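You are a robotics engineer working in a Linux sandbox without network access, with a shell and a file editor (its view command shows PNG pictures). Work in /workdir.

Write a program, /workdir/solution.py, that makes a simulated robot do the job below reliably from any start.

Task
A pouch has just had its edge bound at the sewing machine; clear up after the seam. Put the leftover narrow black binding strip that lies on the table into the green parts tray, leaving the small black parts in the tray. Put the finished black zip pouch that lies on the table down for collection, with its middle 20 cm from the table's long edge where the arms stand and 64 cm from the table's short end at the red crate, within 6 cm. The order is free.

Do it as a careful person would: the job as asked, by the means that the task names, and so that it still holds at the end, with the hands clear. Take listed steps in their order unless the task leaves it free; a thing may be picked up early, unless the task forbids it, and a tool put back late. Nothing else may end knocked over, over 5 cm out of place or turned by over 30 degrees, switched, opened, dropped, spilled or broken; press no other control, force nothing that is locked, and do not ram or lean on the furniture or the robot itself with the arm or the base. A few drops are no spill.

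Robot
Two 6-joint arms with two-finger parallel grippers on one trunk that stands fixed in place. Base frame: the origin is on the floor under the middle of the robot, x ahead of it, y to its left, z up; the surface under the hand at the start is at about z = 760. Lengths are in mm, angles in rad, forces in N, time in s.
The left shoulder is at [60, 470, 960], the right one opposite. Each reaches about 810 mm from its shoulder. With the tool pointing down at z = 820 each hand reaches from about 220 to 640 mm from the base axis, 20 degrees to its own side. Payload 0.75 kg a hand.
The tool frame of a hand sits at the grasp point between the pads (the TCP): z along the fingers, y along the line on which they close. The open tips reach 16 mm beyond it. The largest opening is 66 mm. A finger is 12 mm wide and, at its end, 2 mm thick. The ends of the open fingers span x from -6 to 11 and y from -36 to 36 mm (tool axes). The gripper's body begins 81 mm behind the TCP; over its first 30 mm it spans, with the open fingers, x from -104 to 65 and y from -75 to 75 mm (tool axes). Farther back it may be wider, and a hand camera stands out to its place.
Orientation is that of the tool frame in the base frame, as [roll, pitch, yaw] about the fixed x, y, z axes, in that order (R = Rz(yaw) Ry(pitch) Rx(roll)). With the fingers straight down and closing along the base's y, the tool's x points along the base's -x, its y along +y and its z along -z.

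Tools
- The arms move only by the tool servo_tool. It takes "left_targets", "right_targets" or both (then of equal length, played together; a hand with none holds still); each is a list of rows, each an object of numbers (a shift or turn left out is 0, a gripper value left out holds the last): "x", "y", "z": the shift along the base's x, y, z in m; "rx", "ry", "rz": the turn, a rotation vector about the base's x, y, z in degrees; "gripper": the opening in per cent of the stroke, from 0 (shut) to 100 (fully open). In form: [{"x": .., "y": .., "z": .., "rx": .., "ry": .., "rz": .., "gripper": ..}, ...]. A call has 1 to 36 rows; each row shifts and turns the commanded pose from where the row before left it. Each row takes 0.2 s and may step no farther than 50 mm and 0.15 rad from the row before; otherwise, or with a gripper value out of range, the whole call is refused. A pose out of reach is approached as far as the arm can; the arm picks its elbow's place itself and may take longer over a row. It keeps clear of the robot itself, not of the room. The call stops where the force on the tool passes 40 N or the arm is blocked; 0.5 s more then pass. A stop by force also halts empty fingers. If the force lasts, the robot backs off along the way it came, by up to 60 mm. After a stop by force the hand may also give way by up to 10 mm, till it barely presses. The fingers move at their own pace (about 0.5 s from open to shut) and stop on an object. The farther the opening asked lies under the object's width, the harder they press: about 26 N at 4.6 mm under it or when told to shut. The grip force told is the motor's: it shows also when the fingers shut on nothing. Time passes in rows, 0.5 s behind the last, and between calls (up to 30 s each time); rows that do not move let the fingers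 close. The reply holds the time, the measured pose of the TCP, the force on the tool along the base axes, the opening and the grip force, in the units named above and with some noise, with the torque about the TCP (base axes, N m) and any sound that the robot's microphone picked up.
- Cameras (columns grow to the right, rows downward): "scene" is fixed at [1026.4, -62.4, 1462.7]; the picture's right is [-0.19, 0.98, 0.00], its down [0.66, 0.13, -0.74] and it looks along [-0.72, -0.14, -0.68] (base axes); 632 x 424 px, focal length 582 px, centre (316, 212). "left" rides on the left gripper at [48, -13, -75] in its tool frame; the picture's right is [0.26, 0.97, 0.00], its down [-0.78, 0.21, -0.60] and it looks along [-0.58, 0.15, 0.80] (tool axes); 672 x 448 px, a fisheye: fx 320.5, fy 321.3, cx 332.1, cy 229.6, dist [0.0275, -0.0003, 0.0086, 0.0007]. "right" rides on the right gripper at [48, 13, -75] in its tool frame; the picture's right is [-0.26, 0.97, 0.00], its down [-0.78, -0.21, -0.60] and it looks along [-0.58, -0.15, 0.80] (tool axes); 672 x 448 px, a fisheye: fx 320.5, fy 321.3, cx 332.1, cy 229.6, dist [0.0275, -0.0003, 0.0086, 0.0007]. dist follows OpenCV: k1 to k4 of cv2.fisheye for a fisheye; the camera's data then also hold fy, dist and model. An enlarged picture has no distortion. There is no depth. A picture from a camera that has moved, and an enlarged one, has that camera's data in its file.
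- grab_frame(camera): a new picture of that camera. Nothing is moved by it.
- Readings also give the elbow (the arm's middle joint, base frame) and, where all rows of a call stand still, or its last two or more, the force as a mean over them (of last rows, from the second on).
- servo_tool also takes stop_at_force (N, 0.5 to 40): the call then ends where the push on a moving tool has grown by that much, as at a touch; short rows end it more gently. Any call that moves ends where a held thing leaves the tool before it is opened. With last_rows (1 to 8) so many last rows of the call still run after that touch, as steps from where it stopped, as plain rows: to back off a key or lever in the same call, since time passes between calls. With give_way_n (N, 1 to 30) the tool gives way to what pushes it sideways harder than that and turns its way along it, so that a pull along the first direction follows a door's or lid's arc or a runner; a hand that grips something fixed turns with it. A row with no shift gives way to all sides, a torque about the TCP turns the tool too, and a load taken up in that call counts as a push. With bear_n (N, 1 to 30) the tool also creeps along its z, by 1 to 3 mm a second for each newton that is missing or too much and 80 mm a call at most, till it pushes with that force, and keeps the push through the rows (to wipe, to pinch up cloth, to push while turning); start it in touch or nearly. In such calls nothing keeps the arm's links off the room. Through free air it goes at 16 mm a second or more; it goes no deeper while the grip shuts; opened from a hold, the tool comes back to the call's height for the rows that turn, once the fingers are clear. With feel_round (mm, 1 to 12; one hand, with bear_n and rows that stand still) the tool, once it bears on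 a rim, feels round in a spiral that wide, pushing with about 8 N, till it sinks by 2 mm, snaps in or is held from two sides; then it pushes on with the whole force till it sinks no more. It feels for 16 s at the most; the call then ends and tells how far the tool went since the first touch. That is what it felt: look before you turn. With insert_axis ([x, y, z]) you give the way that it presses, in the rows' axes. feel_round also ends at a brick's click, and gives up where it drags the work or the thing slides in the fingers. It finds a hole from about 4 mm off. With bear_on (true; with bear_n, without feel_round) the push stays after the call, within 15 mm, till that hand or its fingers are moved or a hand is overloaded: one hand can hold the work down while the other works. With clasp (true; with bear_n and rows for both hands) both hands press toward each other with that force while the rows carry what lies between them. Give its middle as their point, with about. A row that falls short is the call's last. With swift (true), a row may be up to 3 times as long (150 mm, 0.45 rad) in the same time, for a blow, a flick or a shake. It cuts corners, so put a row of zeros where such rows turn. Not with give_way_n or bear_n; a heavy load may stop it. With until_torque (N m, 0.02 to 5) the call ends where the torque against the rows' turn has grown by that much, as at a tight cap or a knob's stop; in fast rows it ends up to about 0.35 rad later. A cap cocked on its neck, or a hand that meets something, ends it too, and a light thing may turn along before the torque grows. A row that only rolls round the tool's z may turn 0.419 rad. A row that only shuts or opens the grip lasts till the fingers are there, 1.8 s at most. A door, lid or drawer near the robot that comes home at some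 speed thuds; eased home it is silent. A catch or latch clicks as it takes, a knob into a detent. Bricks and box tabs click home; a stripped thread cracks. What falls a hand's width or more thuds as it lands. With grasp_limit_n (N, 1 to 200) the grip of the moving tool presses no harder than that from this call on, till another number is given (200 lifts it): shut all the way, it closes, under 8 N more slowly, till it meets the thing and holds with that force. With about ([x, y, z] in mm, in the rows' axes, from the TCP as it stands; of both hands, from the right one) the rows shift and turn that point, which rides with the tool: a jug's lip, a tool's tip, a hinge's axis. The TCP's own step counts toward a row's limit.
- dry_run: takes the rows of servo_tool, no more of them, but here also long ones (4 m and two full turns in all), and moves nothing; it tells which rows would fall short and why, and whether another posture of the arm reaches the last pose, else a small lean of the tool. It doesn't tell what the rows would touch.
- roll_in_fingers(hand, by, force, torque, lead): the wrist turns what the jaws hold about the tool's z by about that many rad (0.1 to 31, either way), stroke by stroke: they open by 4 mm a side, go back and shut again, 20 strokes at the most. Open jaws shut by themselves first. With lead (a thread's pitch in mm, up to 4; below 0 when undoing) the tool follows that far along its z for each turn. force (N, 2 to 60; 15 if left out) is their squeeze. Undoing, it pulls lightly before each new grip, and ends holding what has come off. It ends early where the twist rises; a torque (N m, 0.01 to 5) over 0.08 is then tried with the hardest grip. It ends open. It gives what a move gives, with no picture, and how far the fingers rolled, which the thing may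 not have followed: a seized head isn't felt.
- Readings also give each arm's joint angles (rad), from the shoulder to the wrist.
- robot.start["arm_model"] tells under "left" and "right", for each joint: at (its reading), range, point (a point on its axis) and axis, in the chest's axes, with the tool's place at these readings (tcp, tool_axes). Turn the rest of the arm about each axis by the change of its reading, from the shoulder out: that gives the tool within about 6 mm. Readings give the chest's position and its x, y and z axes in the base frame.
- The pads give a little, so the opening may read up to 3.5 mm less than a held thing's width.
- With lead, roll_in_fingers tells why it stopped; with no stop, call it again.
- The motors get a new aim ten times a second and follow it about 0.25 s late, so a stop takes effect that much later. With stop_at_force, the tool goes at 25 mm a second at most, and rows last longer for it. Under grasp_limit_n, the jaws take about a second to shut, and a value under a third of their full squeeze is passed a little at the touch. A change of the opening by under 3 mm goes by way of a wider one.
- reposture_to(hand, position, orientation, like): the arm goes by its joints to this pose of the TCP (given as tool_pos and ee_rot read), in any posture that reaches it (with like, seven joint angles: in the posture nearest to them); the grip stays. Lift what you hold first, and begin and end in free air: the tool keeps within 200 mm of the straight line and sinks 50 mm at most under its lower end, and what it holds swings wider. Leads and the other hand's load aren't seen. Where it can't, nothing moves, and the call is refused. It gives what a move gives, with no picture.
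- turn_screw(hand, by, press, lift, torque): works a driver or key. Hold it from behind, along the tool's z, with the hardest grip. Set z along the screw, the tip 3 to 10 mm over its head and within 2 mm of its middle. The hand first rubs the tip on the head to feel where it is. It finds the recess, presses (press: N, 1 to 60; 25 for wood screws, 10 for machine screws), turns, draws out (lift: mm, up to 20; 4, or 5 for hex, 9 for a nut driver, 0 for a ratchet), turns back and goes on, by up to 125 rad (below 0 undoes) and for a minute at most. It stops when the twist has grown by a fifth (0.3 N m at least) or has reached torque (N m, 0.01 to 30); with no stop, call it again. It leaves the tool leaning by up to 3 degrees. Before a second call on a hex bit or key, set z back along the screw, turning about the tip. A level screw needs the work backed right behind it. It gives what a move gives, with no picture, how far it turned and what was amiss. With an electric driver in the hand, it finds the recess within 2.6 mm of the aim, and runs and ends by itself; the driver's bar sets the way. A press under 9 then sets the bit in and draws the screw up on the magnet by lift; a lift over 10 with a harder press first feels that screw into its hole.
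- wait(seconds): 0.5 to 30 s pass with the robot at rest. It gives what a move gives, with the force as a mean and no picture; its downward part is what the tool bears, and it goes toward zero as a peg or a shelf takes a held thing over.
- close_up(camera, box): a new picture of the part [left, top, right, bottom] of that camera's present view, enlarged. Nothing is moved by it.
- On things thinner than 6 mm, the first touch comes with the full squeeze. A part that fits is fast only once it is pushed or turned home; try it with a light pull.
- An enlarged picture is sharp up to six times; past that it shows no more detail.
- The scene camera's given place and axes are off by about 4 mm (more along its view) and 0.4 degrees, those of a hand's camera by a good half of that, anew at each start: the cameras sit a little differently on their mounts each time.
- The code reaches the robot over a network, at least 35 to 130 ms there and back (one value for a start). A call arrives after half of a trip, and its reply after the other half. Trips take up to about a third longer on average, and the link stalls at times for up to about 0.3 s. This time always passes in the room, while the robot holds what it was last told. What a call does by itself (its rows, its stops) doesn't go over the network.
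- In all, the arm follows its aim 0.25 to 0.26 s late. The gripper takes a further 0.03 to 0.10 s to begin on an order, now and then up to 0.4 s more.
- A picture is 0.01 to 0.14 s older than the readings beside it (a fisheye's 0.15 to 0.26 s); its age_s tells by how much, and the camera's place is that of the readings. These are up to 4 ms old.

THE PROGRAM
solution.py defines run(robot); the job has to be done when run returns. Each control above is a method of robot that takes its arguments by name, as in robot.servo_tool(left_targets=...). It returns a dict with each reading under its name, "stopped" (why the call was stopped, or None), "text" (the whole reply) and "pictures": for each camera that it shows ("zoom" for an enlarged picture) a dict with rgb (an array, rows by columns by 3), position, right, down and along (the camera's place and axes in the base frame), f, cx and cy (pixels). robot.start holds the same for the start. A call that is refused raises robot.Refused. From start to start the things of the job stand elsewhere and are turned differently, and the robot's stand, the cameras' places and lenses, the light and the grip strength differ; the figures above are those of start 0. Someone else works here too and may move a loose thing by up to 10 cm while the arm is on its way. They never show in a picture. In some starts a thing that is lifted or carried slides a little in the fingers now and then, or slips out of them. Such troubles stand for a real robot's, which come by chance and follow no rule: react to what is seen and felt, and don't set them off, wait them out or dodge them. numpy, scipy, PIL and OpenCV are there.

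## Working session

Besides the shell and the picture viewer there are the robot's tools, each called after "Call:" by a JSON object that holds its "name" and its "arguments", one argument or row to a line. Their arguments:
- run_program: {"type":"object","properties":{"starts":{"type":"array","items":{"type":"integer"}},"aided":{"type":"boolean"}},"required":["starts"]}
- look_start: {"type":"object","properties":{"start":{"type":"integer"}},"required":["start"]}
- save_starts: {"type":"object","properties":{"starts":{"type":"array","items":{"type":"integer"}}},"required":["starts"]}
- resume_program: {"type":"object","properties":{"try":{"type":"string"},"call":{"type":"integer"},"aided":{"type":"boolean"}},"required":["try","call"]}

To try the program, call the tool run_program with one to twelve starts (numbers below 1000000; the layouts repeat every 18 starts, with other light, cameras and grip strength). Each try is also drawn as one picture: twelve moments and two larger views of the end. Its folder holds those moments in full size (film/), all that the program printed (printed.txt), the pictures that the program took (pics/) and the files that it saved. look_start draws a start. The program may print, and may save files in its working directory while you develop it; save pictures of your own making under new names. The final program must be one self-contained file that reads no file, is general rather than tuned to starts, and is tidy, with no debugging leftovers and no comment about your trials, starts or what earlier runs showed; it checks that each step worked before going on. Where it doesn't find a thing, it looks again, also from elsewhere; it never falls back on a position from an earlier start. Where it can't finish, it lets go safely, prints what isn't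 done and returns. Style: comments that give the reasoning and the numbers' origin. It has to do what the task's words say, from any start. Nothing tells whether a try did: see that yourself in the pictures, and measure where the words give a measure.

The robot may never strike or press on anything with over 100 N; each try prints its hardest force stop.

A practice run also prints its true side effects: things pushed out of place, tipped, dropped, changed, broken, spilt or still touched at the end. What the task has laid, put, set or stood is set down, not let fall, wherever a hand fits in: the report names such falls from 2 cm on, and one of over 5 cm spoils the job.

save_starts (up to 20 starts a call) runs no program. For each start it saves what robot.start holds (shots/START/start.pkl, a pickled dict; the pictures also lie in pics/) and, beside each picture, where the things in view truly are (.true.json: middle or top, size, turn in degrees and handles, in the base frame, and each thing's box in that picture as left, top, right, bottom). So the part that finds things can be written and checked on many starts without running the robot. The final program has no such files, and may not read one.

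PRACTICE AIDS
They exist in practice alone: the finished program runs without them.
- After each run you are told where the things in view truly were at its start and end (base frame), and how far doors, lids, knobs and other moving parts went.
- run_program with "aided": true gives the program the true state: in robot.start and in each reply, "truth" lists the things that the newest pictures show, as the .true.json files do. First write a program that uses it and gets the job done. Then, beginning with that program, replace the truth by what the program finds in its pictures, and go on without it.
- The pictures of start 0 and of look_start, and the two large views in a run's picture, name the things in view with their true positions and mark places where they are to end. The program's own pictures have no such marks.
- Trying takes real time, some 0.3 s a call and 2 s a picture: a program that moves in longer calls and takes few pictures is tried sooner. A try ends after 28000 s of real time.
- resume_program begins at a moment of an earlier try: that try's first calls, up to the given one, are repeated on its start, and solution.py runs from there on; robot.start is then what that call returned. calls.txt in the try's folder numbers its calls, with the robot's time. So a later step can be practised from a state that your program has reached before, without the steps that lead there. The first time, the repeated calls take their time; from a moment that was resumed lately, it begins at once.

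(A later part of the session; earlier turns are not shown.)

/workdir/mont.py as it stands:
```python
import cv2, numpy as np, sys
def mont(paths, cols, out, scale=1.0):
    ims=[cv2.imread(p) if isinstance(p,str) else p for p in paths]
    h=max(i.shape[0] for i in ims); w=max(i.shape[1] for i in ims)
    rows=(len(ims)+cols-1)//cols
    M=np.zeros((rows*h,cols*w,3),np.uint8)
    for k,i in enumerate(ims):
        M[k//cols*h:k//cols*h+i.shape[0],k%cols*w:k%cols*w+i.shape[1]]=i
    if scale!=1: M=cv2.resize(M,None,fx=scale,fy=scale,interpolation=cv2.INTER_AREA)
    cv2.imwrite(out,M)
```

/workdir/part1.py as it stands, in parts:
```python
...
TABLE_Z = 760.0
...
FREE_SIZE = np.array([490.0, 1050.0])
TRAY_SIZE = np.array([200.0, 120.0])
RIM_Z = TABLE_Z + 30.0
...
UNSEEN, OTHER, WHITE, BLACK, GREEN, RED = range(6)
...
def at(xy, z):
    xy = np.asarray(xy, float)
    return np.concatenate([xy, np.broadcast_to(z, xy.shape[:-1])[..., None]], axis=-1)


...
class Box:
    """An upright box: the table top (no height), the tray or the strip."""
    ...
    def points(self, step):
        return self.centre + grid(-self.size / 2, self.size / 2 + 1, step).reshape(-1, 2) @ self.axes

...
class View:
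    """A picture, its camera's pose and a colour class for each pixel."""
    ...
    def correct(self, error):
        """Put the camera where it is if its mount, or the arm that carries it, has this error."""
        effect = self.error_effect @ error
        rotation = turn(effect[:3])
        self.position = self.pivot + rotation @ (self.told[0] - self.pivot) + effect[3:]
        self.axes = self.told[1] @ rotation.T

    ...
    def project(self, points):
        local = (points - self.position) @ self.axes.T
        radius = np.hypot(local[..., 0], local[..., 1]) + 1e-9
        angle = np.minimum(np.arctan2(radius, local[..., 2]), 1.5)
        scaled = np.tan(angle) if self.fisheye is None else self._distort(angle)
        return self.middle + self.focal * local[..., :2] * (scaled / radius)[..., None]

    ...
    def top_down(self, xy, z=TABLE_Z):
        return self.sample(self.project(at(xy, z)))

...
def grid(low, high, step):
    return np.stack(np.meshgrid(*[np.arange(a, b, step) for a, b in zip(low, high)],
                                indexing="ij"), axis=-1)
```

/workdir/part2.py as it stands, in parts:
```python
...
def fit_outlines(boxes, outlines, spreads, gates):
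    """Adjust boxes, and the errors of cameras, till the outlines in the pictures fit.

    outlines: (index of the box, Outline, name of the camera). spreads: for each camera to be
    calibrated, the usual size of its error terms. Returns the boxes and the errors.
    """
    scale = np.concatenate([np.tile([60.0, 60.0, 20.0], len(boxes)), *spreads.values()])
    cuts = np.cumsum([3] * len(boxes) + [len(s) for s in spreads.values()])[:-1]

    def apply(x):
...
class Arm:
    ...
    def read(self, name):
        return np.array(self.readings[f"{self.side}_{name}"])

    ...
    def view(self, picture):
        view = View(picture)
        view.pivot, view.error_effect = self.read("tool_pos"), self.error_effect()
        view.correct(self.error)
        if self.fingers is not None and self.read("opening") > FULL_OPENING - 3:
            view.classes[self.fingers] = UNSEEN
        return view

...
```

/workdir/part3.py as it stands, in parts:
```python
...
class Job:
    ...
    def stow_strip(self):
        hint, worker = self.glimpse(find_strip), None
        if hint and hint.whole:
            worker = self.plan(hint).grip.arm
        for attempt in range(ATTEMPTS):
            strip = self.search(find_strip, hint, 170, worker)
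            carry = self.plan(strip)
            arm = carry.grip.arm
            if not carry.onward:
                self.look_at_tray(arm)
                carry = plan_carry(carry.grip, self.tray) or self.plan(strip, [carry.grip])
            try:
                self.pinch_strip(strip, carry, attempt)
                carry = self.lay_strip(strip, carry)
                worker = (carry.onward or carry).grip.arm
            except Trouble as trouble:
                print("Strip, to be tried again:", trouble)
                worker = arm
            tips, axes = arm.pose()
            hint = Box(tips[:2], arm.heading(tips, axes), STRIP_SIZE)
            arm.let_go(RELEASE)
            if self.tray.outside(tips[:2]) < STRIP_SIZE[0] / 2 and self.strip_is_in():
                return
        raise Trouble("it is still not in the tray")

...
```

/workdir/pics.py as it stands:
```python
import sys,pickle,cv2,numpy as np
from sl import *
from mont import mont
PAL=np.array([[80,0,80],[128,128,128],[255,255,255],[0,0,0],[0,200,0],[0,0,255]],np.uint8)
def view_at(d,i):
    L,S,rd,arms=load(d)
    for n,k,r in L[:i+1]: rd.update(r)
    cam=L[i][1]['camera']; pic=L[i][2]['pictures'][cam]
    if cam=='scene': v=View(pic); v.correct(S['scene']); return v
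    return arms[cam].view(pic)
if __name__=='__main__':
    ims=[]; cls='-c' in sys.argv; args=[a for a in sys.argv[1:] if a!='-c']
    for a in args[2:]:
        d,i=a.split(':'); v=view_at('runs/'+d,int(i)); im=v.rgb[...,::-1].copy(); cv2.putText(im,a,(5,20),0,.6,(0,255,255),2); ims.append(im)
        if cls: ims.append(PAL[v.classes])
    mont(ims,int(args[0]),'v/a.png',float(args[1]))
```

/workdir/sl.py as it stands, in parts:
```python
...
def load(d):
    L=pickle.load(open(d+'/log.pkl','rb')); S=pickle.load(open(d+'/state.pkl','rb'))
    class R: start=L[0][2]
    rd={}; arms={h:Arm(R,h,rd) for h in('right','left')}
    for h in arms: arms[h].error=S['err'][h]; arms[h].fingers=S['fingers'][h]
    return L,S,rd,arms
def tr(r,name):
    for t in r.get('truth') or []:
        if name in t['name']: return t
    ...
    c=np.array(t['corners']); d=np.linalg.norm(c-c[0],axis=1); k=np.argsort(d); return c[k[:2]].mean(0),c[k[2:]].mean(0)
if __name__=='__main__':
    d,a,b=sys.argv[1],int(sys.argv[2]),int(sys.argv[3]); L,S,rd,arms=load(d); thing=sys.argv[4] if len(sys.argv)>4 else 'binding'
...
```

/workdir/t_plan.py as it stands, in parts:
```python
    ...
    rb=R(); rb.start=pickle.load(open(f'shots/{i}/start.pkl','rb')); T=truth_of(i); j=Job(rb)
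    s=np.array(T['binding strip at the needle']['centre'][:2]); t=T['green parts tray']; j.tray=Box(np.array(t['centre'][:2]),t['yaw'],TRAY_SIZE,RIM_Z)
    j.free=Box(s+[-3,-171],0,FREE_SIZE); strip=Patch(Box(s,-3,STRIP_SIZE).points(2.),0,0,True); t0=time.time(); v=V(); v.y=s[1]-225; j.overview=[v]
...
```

View /workdir/runs/014_start130/film.png

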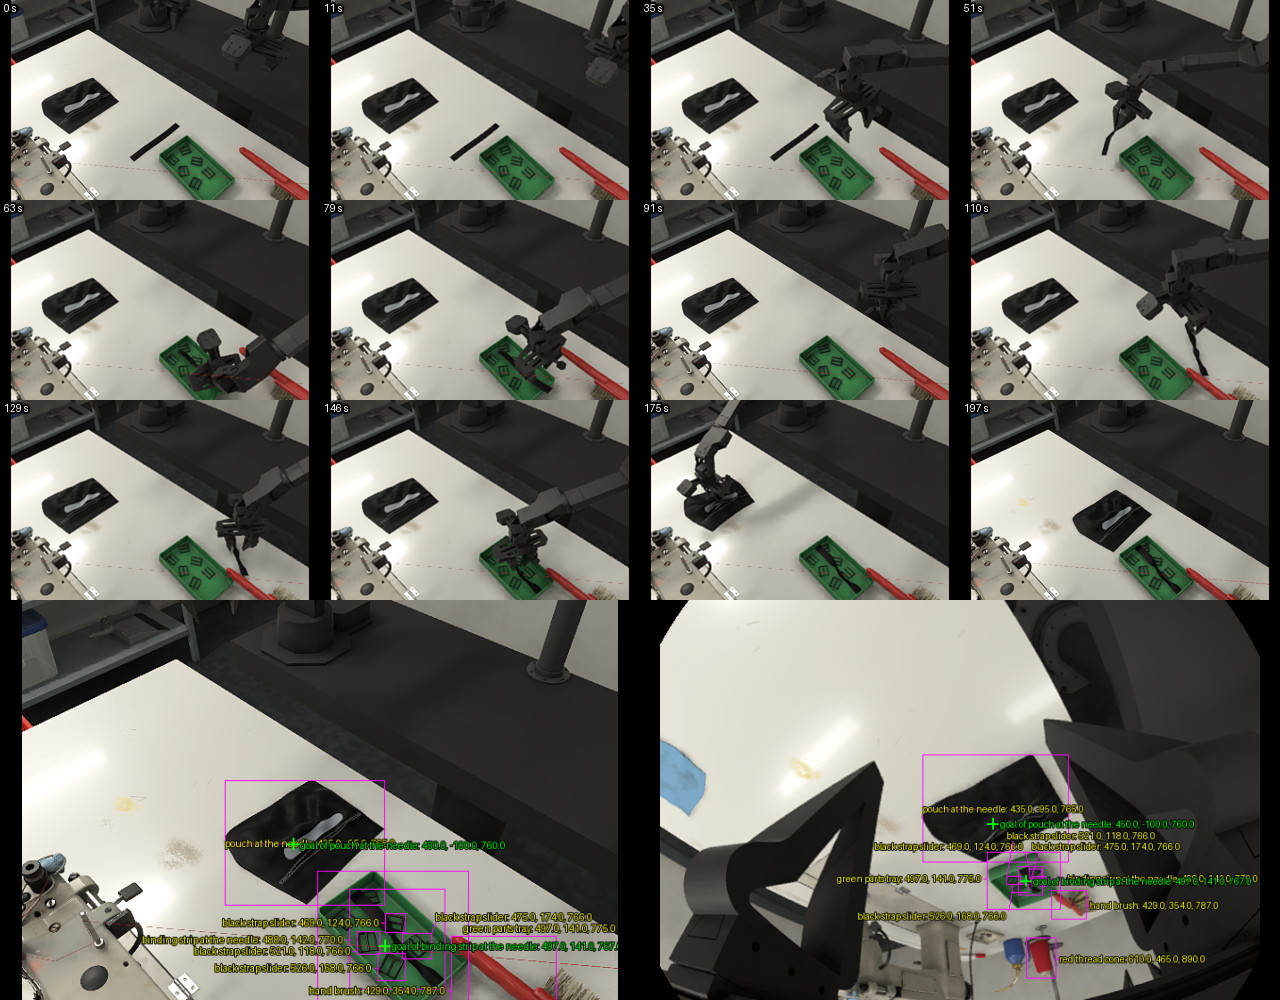

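```bash
cd /workdir && python sl.py runs/014_start130 82 92 | cut -c1-110; python sl.py runs/014_start132 26 37 | cut -c1-110; python sl.py runs/014_start132 94 103 | cut -c1-110; python sl.py runs/014_start130 30 46 brush| cut -c1-130; python - <<'EOF'
import json,glob
for k in range(18):
    for f in glob.glob(f'shots/{k}/pics/*.true.json'):
        T=json.load(open(f)); T=T if isinstance(T,list) else T.get('things',T)
        b=[t for t in T if 'brush' in t['name']]
        if b: print(k,b[0].get('centre'),b[0].get('size')); break
EOF
```

```text
82 l 2 [0 0 0] [346.7 189.3 813.1] [-1.322e+02  1.000e-01  3.000e-01] F [-2  1  3] 40.0  [ 60  68 -50] [-67 -8
83 l 3 [  1   0 -27] [347.  188.4 787.5] [-132.3   -0.2   -0.2] F [-1 -2  6] 40.0  [ 59  69 -24] [-68 -79 -27]
84 l 3 [  0   0 -10] [347.8 188.  778.4] [-132.2    0.    -0.2] F [ 1 -2  6] 40.0  [ 59  69 -15] [-68 -79 -18]
85 l 3 [ 0  0 -9] [347.5 188.9 768.9] [-132.3   -0.    -0.2] F [ 2 -3  5] 40.0  [59 69 -6] [-68 -80  -9] top77
86 l 1 [ 0  0 -4] [347.3 188.9 764.8] [-132.3   -0.    -0.2] F [ 3 -2  5] 40.0  [59 69 -2] [-68 -80  -5] top77
87 l 1 [ 0  0 -4] [347.6 188.8 760.3] [-132.3   -0.    -0.2] F [ 1 -2  6] 40.0  [59 69  3] [-68 -80   0] top77
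88 l 1 [ 0  0 -4] [347.8 188.7 760. ] [-1.323e+02  1.000e-01 -2.000e-01] F [ 2 -1 14] 40.6  [59 69  3] [-68 -8
89 l 1 [0 0 2] [347.8 188.7 760. ] [-1.323e+02  1.000e-01 -2.000e-01] F [ 0  0 12] 40.6  [59 69  3] [-68 -80  
90 l 2 [0 0 0] [347.1 189.4 760.2] [-1.323e+02  1.000e-01 -2.000e-01] F [-4  4  0] 14.7 STOP [51 75  1] [-56 -
91 l 2 [0 0 0] [347.2 189.3 760.3] [-1.323e+02  1.000e-01 -2.000e-01] F [-2  4  1] 1.7  [51 76  3] [-55 -87   
92 l 7 [  0   0 105] [345.4 192.9 852.9] [-132.1   -1.4   -0. ] F [-1  0 -9] 1.7  [48 75 -4] [-50 -78 -33] top
26 l 1 [ 2  1 -5] [503.9 -18.4 779.4] [ -5.7  -0.1 -35. ] F [-17  24   4] 40.0  [ 95  -7 -19] [-106    4  -18]
27 l 3 [  0   0 -10] [504.9 -18.1 772.7] [ -5.6  -0.1 -34.9] F [-10  13   5] 40.0  [ 94  -7 -13] [-107    4  -
28 l 3 [ 0  0 -9] [507.2 -20.1 770.6] [ -6.1  -0.4 -35.6] F [-5  8  8] 40.0  [ 91  -5 -11] [-110    6  -10] to
29 l 2 [ 0  0 -7] [509.  -21.2 769.4] [ -6.4  -0.6 -36.2] F [ 1 -3  9] 40.0  [89 -4 -9] [-112    7   -8] top76
30 l 2 [ 0  0 -6] [510.2 -21.9 768.4] [ -6.7  -0.6 -36.5] F [-2  4 12] 39.8  [88 -3 -8] [-113    8   -7] top76
31 l 2 [ 0  0 -5] [511.2 -22.4 767.3] [ -7.   -0.6 -36.7] F [-8 10 16] 39.6  [87 -3 -7] [-114    8   -6] top76
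32 l 1 [ 0  0 -4] [512.1 -23.1 766.6] [ -7.2  -0.5 -37.1] F [-10  14  17] 39.6  [86 -2 -7] [-115    9   -6] to
33 l 1 [ 0  0 -4] [513.1 -23.8 765.8] [ -7.4  -0.6 -37.3] F [-11  16  17] 40.1  [85 -1 -6] [-116   10   -5] to
34 l 1 [0 0 4] [513.2 -23.8 765.8] [ -7.2  -0.6 -37.3] F [-9 12 15] 40.1  [85 -1 -6] [-116   10   -5] top762
35 l 2 [0 0 0] [514.3 -19.3 765.8] [ -6.3   0.  -36.9] F [-4  4  2] 1.9 STOP [75 33  0] [-109  -22   -5] top77
36 l 2 [0 0 0] [514.4 -19.4 765.9] [ -6.5  -0.1 -36.9] F [-3  3  1] 1.9  [75 33  0] [-109  -21   -5] top773
37 l 7 [  0   0 100] [512.7 -15.1 842.6] [ -6.1   1.5 -35.7] F [-2  4 -9] 1.9  [ 71  37 -15] [-89 -20 -55] top
94 l 3 [  0   0 -10] [345.7 181.2 779. ] [-1.341e+02  1.000e-01 -2.000e-01] F [ 1 -2  6] 39.9  [ 54  71 -18] [
95 l 3 [  0   0 -10] [346.  180.6 769.9] [-134.1    0.2   -0.2] F [ 3 -3  6] 39.9  [54 72 -9] [-67 -80  -9] to
96 l 1 [ 0  0 -4] [346.2 180.7 766.9] [-134.2    0.2   -0.2] F [ 3 -3  6] 39.9  [53 72 -6] [-67 -80  -6] top77
97 l 1 [ 0  0 -4] [346.  180.9 762.5] [-1.343e+02  1.000e-01 -2.000e-01] F [ 2 -4  7] 39.9  [53 72 -2] [-67 -8
98 l 1 [ 0  0 -4] [346. 181. 760.] [-134.2    0.2   -0.2] F [ 3 -1 14] 40.3  [54 71  0] [-67 -80   1] top771
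99 l 1 [ 0  0 -4] [346.4 180.6 760. ] [-134.3    0.5   -0.2] F [ 4 -2 23] 41.1  [53 72  0] [-67 -80   1] top77
100 l 1 [0 0 3] [346.4 180.7 760. ] [-134.3    0.5   -0.2] F [ 2 -2 17] 40.9  [53 72  1] [-67 -80   1] top771
101 l 2 [0 0 0] [345.  181.3 760. ] [-1.34e+02  1.00e-01 -1.00e-01] F [-4  3  1] 10.5 STOP [52 73  0] [-65 -83
102 l 2 [0 0 0] [344.9 181.5 760. ] [-1.34e+02  1.00e-01 -1.00e-01] F [ 2 -2  1] 2.3  [59 68  1] [-63 -83   0]
103 l 8 [  0   0 105] [343.5 184.9 852.1] [-1.337e+02 -1.600e+00  1.000e-01] F [-1  1 -9] 2.3  [59 66 -4] [-43
30 l 2 [  6   1 -32] [487.  151.  866.8] [-110.6    0.3  -39.9] F [ 5 -1  4] 1.6  [382.0, 348.0, 799.0] 90.0
31 grab_frame scene
32 grab_frame right
33 grab_frame left
34 l 3 [ -2   0 -28] [485.9 150.8 841.3] [-110.     0.5  -40. ] F [3 0 5] 1.6  [382.0, 348.0, 799.0] 90.0
35 l 3 [ -1   0 -28] [483.2 150.3 814. ] [-109.8   -0.   -40.5] F [-2  1  5] 1.6  [382.0, 348.0, 799.0] 90.0
36 l 4 [  2   1 -36] [481.5 152.4 775.2] [-110.    -0.9  -40. ] F [-16   6   5] 1.6  [382.0, 348.0, 799.0] 90.0
37 l 1 [ 3 -1  3] [485.5 151.2 776.5] [-110.    0.  -40.] F [-15   6   5] 1.6  [382.0, 348.0, 799.0] 90.0
38 l 2 [0 0 0] [485.6 151.5 776.4] [-110.1   -0.   -39.9] F [ 1  0 -1] 31.6  [382.0, 348.0, 799.0] 90.0
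39 l 7 [  0   0 105] [484.5 153.1 860. ] [-109.4   -1.6  -39.5] F [-1  0 -8] 31.6  [382.0, 348.0, 799.0] 90.0
40 l 2 [ 1 -1 21] [487.6 150.7 880.4] [-110.2   -0.3  -39.7] F [-2  0 -8] 31.6  [382.0, 348.0, 799.0] 90.0
41 l 2 [0 0 0] [488.  150.3 881.5] [-1.101e+02 -1.000e-01 -3.970e+01] F [ 8 -3 -5] 65.7  [382.0, 348.0, 799.0] 90.0
42 l 9 [-21  18  73] [475.4 183.9 976. ] [-99.    1.6   9.7] F [-17  15  -7] 65.7  [382.0, 348.0, 799.0] 90.0
43 l 1 [ -5  -4 -25] [471.8 179.6 956. ] [-96.9   0.5  10.3] F [ 3 -2  6] 65.7  [382.0, 348.0, 799.0] 90.0
44 grab_frame left
45 l 3 [  0   3 -25] [470.7 182.2 915. ] [-109.7   -2.1   10.5] F [ 16 -14   3] 65.7  [382.0, 348.0, 799.0] 90.0
46 grab_frame left
0 [428.0, 309.0, 799.0] [284.0, 36.0, 78.0]
1 [434.0, 359.0, 799.0] [284.0, 36.0, 78.0]
3 [432.0, 270.0, 799.0] [284.0, 36.0, 78.0]
4 [382.0, 348.0, 799.0] [284.0, 36.0, 78.0]
5 [354.0, 309.0, 799.0] [284.0, 36.0, 78.0]
6 [452.0, 409.0, 799.0] [284.0, 36.0, 78.0]
7 [552.0, 359.0, 799.0] [284.0, 36.0, 78.0]
8 [328.0, 309.0, 799.0] [284.0, 36.0, 78.0]
10 [305.0, 309.0, 799.0] [284.0, 36.0, 78.0]
12 [507.0, 309.0, 799.0] [284.0, 36.0, 78.0]
13 [432.0, 353.0, 799.0] [284.0, 36.0, 78.0]
14 [436.0, 359.0, 799.0] [284.0, 36.0, 78.0]
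15 [288.0, 359.0, 799.0] [284.0, 36.0, 78.0]
```

```bash
cd /workdir && python sl.py runs/014_start130 46 108 brush| awk '{print}' | grep -v '\[382.0, 348.0, 799.0\]' | grep -v grab | head -4 | cut -c1-140;  python sl.py runs/014_start130 47 66 brush| grep -v grab | cut -c1-140; python - <<'EOF'
import pickle
L=pickle.load(open('runs/014_start130/log.pkl','rb'))
print(L[90][2]['stopped']); print(L[90][2]['text'][:700])
EOF
```

```text
64 l 8 [ 13  20 -70] [363.8 199.8 814. ] [-1.329e+02  1.000e-01 -1.000e-01] F [ 1 -4  6] 1.6  [383.0, 349.0, 799.0] 91.0
65 l 5 [  7  15 -44] [370.1 215.9 770.4] [-1.329e+02 -1.000e-01 -1.000e-01] F [ 3 -2  6] 1.4  [430.0, 354.0, 787.0] 88.0
66 l 2 [0 0 0] [370.1 216.1 770.1] [-1.329e+02 -1.000e-01 -2.000e-01] F [-4  3 -1] 32.4  [430.0, 354.0, 787.0] 88.0
67 l 8 [  0   0 111] [366.4 219.9 864.2] [-133.1   -2.5    0. ] F [ 0  0 -9] 32.4  [430.0, 354.0, 787.0] 88.0
47 l 3 [ 19  27 -33] [486.8 206.8 875.2] [-97.   -0.1   0.9] F [ 19 -12  -2] 65.7  [382.0, 348.0, 799.0] 90.0
48 l 2 [  2   0 -59] [490.8 206.6 838.4] [-96.    2.2  -1.2] F [ 2 -3  5] 65.7  [382.0, 348.0, 799.0] 90.0
49 l 1 [ -1   0 -22] [486.8 208.8 812.9] [-96.1  -0.3  -0.1] F [-15   9   1] 65.7  [382.0, 348.0, 799.0] 90.0
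51 l 2 [0 0 0] [487.  208.6 812.4] [-96.5  -0.4  -0.2] F [ 0 -1  3] 39.8  [382.0, 348.0, 799.0] 90.0
52 l 7 [  0  -2 -38] [490.5 205.2 778.1] [-96.1   0.2  -0.3] F [ 4 -3  4] 39.8  [382.0, 348.0, 799.0] 90.0
53 l 1 [-3  2 -4] [487.4 206.1 774.1] [-96.6   0.    0.2] F [ 3 -2  5] 39.8  [382.0, 348.0, 799.0] 90.0
54 l 2 [0 0 0] [486.6 206.7 773. ] [-96.6  -0.1   0.3] F [ 3 -2  5] 1.6  [382.0, 348.0, 799.0] 90.0
55 l 10 [  0   0 138] [484.7 209.  887.4] [-96.3  -2.3   1.5] F [ 0  0 -8] 1.6  [382.0, 348.0, 799.0] 90.0
56 l 2 [ 1 -2 24] [486.7 207.  911.2] [-96.4  -0.1   0.5] F [ 0  1 -9] 1.6  [382.0, 348.0, 799.0] 90.0
57 l 7 [-136  -26    0] [355.5 177.3 922. ] [-1.324e+02  1.000e-01 -1.400e+00] F [ 12 -12   1] 1.6  [382.0, 348.0, 799.0] 90.0
58 l 1 [ -5   3 -11] [350.8 180.4 912.9] [-1.336e+02  1.000e-01 -5.000e-01] F [ 11 -10   0] 1.6  [382.0, 348.0, 799.0] 90.0
62 l 3 [  0   0 -29] [352.3 179.2 898.3] [-133.3    1.9   -0. ] F [ 1 -1  6] 1.6  [382.0, 348.0, 799.0] 90.0
63 l 2 [ -1   1 -14] [350.2 181.4 883.5] [-1.329e+02  1.000e-01  1.000e-01] F [-1  2  4] 1.6  [382.0, 348.0, 799.0] 90.0
64 l 8 [ 13  20 -70] [363.8 199.8 814. ] [-1.329e+02  1.000e-01 -1.000e-01] F [ 1 -4  6] 1.6  [383.0, 349.0, 799.0] 91.0
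65 l 5 [  7  15 -44] [370.1 215.9 770.4] [-1.329e+02 -1.000e-01 -1.000e-01] F [ 3 -2  6] 1.4  [430.0, 354.0, 787.0] 88.0
66 l 2 [0 0 0] [370.1 216.1 770.1] [-1.329e+02 -1.000e-01 -2.000e-01] F [-4  3 -1] 32.4  [430.0, 354.0, 787.0] 88.0
stopped in row 1 (left hand): the force on the tool passed its limit at 40 N (the readings are from after the stop); the commanded pose is now the measured one
time_s: 132.4
left_tool_pos: [345.3, 182.9, 777.1]
left_ee_rot: [3.129, 0.014, 0.853]
left_contact_force: [-3.7, 3.7, 0.4]
left_mean force: [-0.73, 0.78, 12.31]
left_ft_torque: [-0.13, -0.19, 0.04]
left_opening: 14.7
left_grasp_force: 0.1
left_joint angles: [0.782, 0.499, 0.0, 1.885, 0.017, 0.745, -1.518]
left_elbow: [197.4, 330.7, 1193.7]
right_tool_pos: [333.2, -417.7, 1009.5]
right_ee_rot: [3.108, 0.169, -1.951]
right_contact_force: [0.8, 0.1, -0.6]
right_mean force: [0.85, 0.34, -0.43]
right_ft_torque: [0.03, 0.01, -0.03]
right_opening: 65.9
right_grasp_force: 0.2
right_joint angles: [0.07, -0.283, 0.0, 2.049, 0.171, 1.335, -1.161]
right_elbow: [33.5, -470.7, 1266.1]
left joints allow a 
```

```bash
cd /workdir && cat > t_clut.py <<'EOF'
import glob
from sl import *
from mont import mont
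def overview(d):
    L,S,rd,arms=load(d); V=[]
    for i,(n,k,r) in enumerate(L[:14]):
        rd.update(r)
        if n=='start' or n=='grab_frame':
            for cam,pic in r['pictures'].items():
                if cam=='scene': v=View(pic); v.correct(S['scene'])
                else: v=arms[cam].view(pic)
                V.append(v)
        if len(V)==9: break
    return L,S,V
def clutter(views,free):
    xy=free.points(6.0); found=np.zeros(len(xy),bool)
    for z in TABLE_Z+np.arange(10,80,15):
        seen=np.array([v.top_down(xy,z) for v in views])
        thing=np.isin(seen,[RED,OTHER]).sum(0); found|=thing>np.maximum(np.isin(seen,[WHITE,GREEN]).sum(0),1)
    return xy[found]
if __name__=='__main__':
  ims=[]
  for d in sorted(glob.glob('runs/014_start*'))+sorted(glob.glob('runs/012_start*')):
    L,S,V=overview(d); free=Box(*S['free'],FREE_SIZE); pts=clutter(V,free)
    im=np.full((550,300,3),255,np.uint8); P=lambda p:(int((p[0]-200)/2),int((560-p[1])/2))
    for p in pts: cv2.circle(im,P(p),1,(0,0,255),-1)
    for name,size in(('brush',[284,36]),('green parts',[200,120])):
        t=tr(L[0][2],name) or tr(L[-1][2],name)
        if t:
            b=Box(np.array(t['centre'][:2]),t['yaw'],np.array(size)); cv2.polylines(im,[np.array([P(b.centre+(np.array(s)*b.size/2)@b.axes) for s in((1,1),(1,-1),(-1,-1),(-1,1))])],True,(0,150,0))
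    cv2.putText(im,d[-3:],(5,20),0,.6,(0,0,0),1); ims.append(im)
  mont(ims,6,'v/a.png',0.75)
EOF
python t_clut.py
```

```text
(no output)
```

View /workdir/v/a.png

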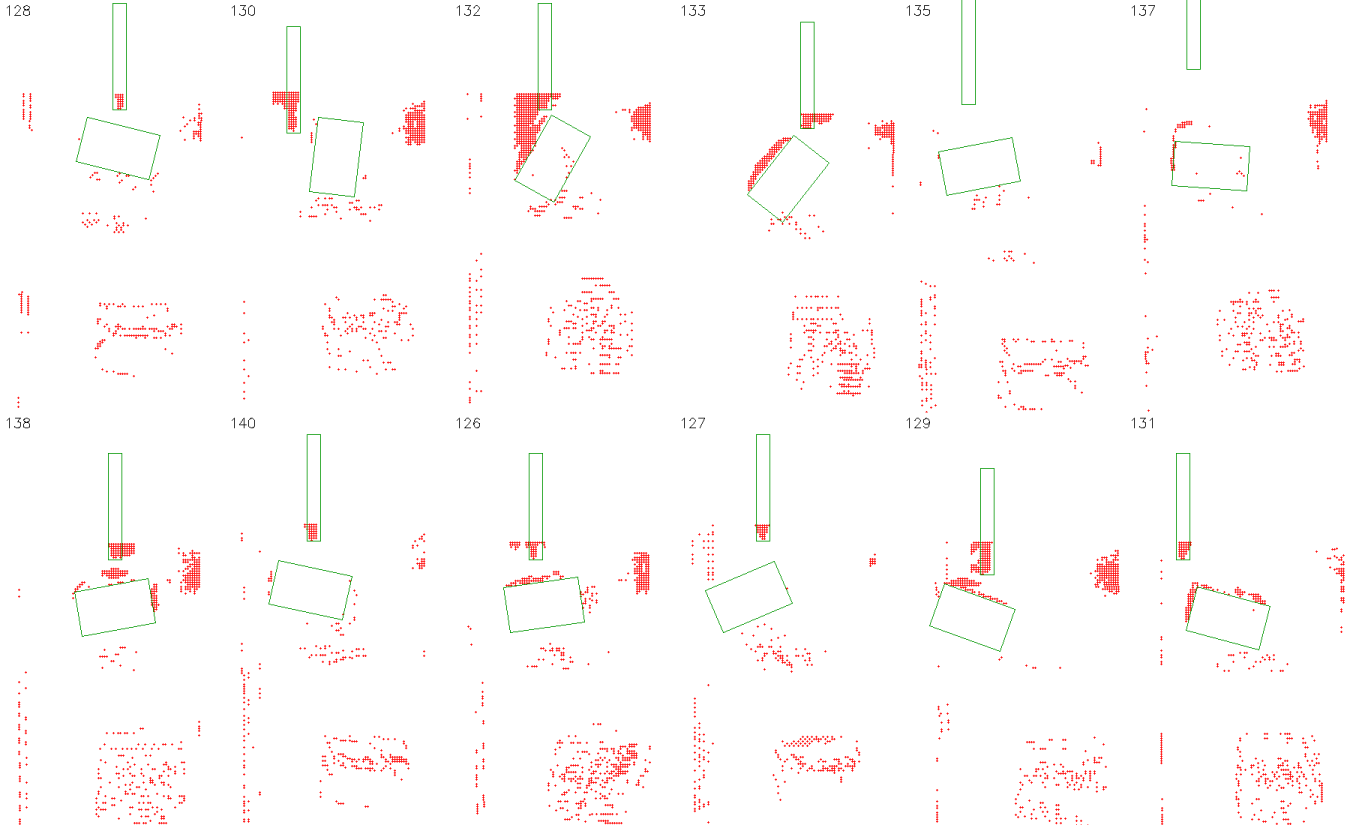

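```bash
cd /workdir && python - <<'EOF'
s=open('t_clut.py').read()
s=s.replace("xy=free.points(6.0)","xy=replace(free,size=free.size+[0,400]).points(8.0)").replace("thing=np.isin(seen,[RED,OTHER]).sum(0); found|=thing>np.maximum(np.isin(seen,[WHITE,GREEN]).sum(0),1)","found|=(seen==RED).sum(0)>np.isin(seen,[WHITE,GREEN,OTHER]).sum(0)")
open('t_clut.py','w').write(s)
EOF
python t_clut.py
```

```text
(no output)
```

View /workdir/v/a.png

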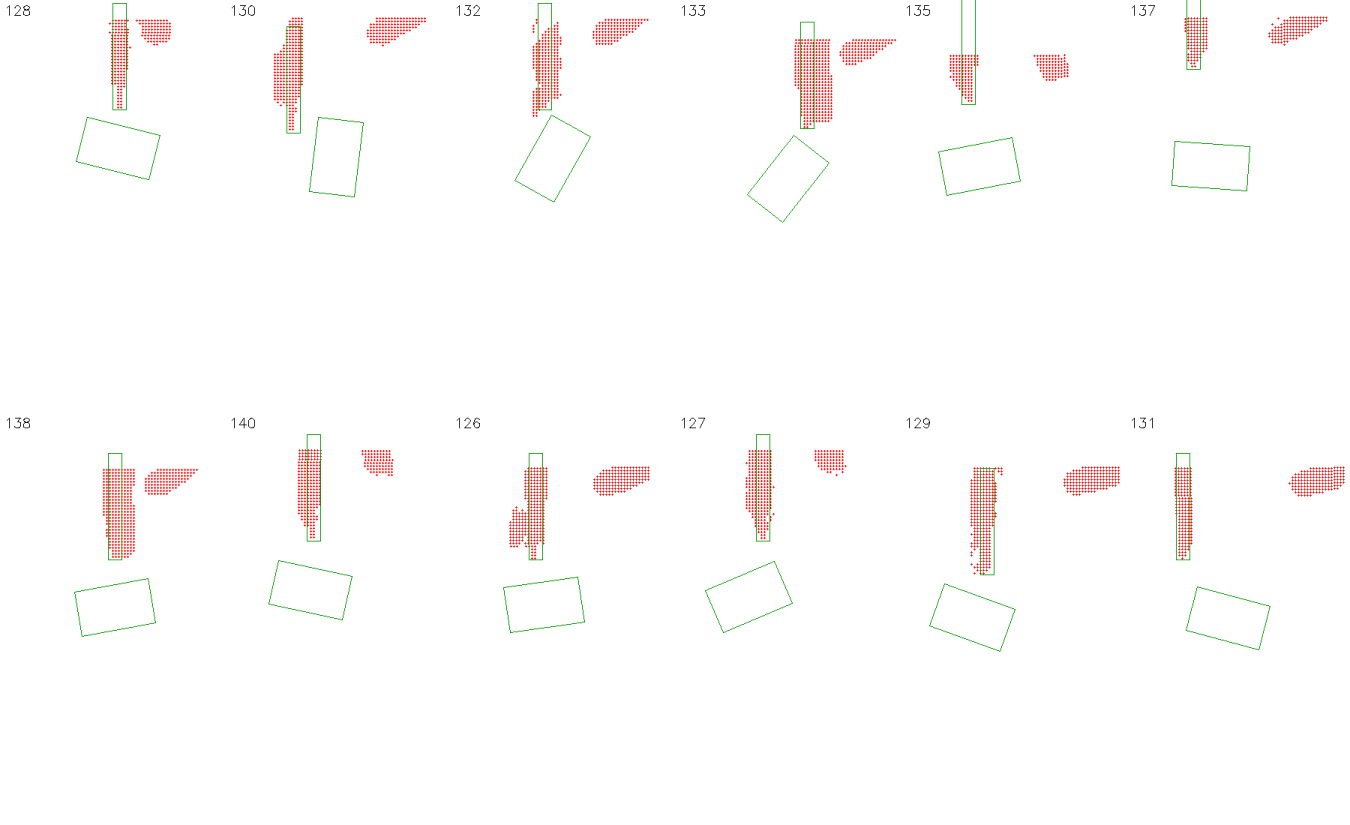

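```bash
cd /workdir && grep -E 'strip_is_in' runs/014_start128/notes.txt runs/014_start130/notes.txt runs/014_start132/notes.txt | cut -c1-80; cat > t_rim.py <<'EOF'
import re,glob
from pics import *
ims=[]
for d in sys.argv[1:]:
  d='runs/'+d
  L,S,rd,arms=load(d)
  for name,a,i,res,(c,h) in S['ev']:
    if name!='strip_is_in': continue
    v=view_at(d,i); tray=Box(c,h,TRAY_SIZE,RIM_Z); loc=grid([-125,-80],[125,80],0.5); xy=tray.centre+loc@tray.axes
    px=v.project(at(xy,RIM_Z)).astype(np.float32); im=cv2.remap(v.rgb[...,::-1].copy(),px[...,0],px[...,1],cv2.INTER_LINEAR); cl=PAL[v.top_down(xy,RIM_Z)]
    for x in(im,cl): cv2.rectangle(x,(40,50),(280,450),(255,0,255),1)
    cv2.putText(im,f'{d[-3:]} {res}',(5,20),0,.6,(0,0,255),2); ims+=[im,cl]
mont(ims[:12],6,'v/a.png',0.7)
EOF
python t_rim.py 014_start128 014_start130 014_start132
```

```text
runs/014_start128/notes.txt:[50] strip_is_in from 48 -> True cpu1.0
runs/014_start130/notes.txt:[44] strip_is_in from 41 -> False cpu0.9
runs/014_start130/notes.txt:[71] strip_is_in from 69 -> False cpu0.9
runs/014_start130/notes.txt:[107] strip_is_in from 105 -> True cpu0.9
runs/014_start132/notes.txt:[52] strip_is_in from 50 -> False cpu1.0
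runs/014_start132/notes.txt:[81] strip_is_in from 79 -> False cpu0.8
runs/014_start132/notes.txt:[118] strip_is_in from 116 -> True cpu0.9
```

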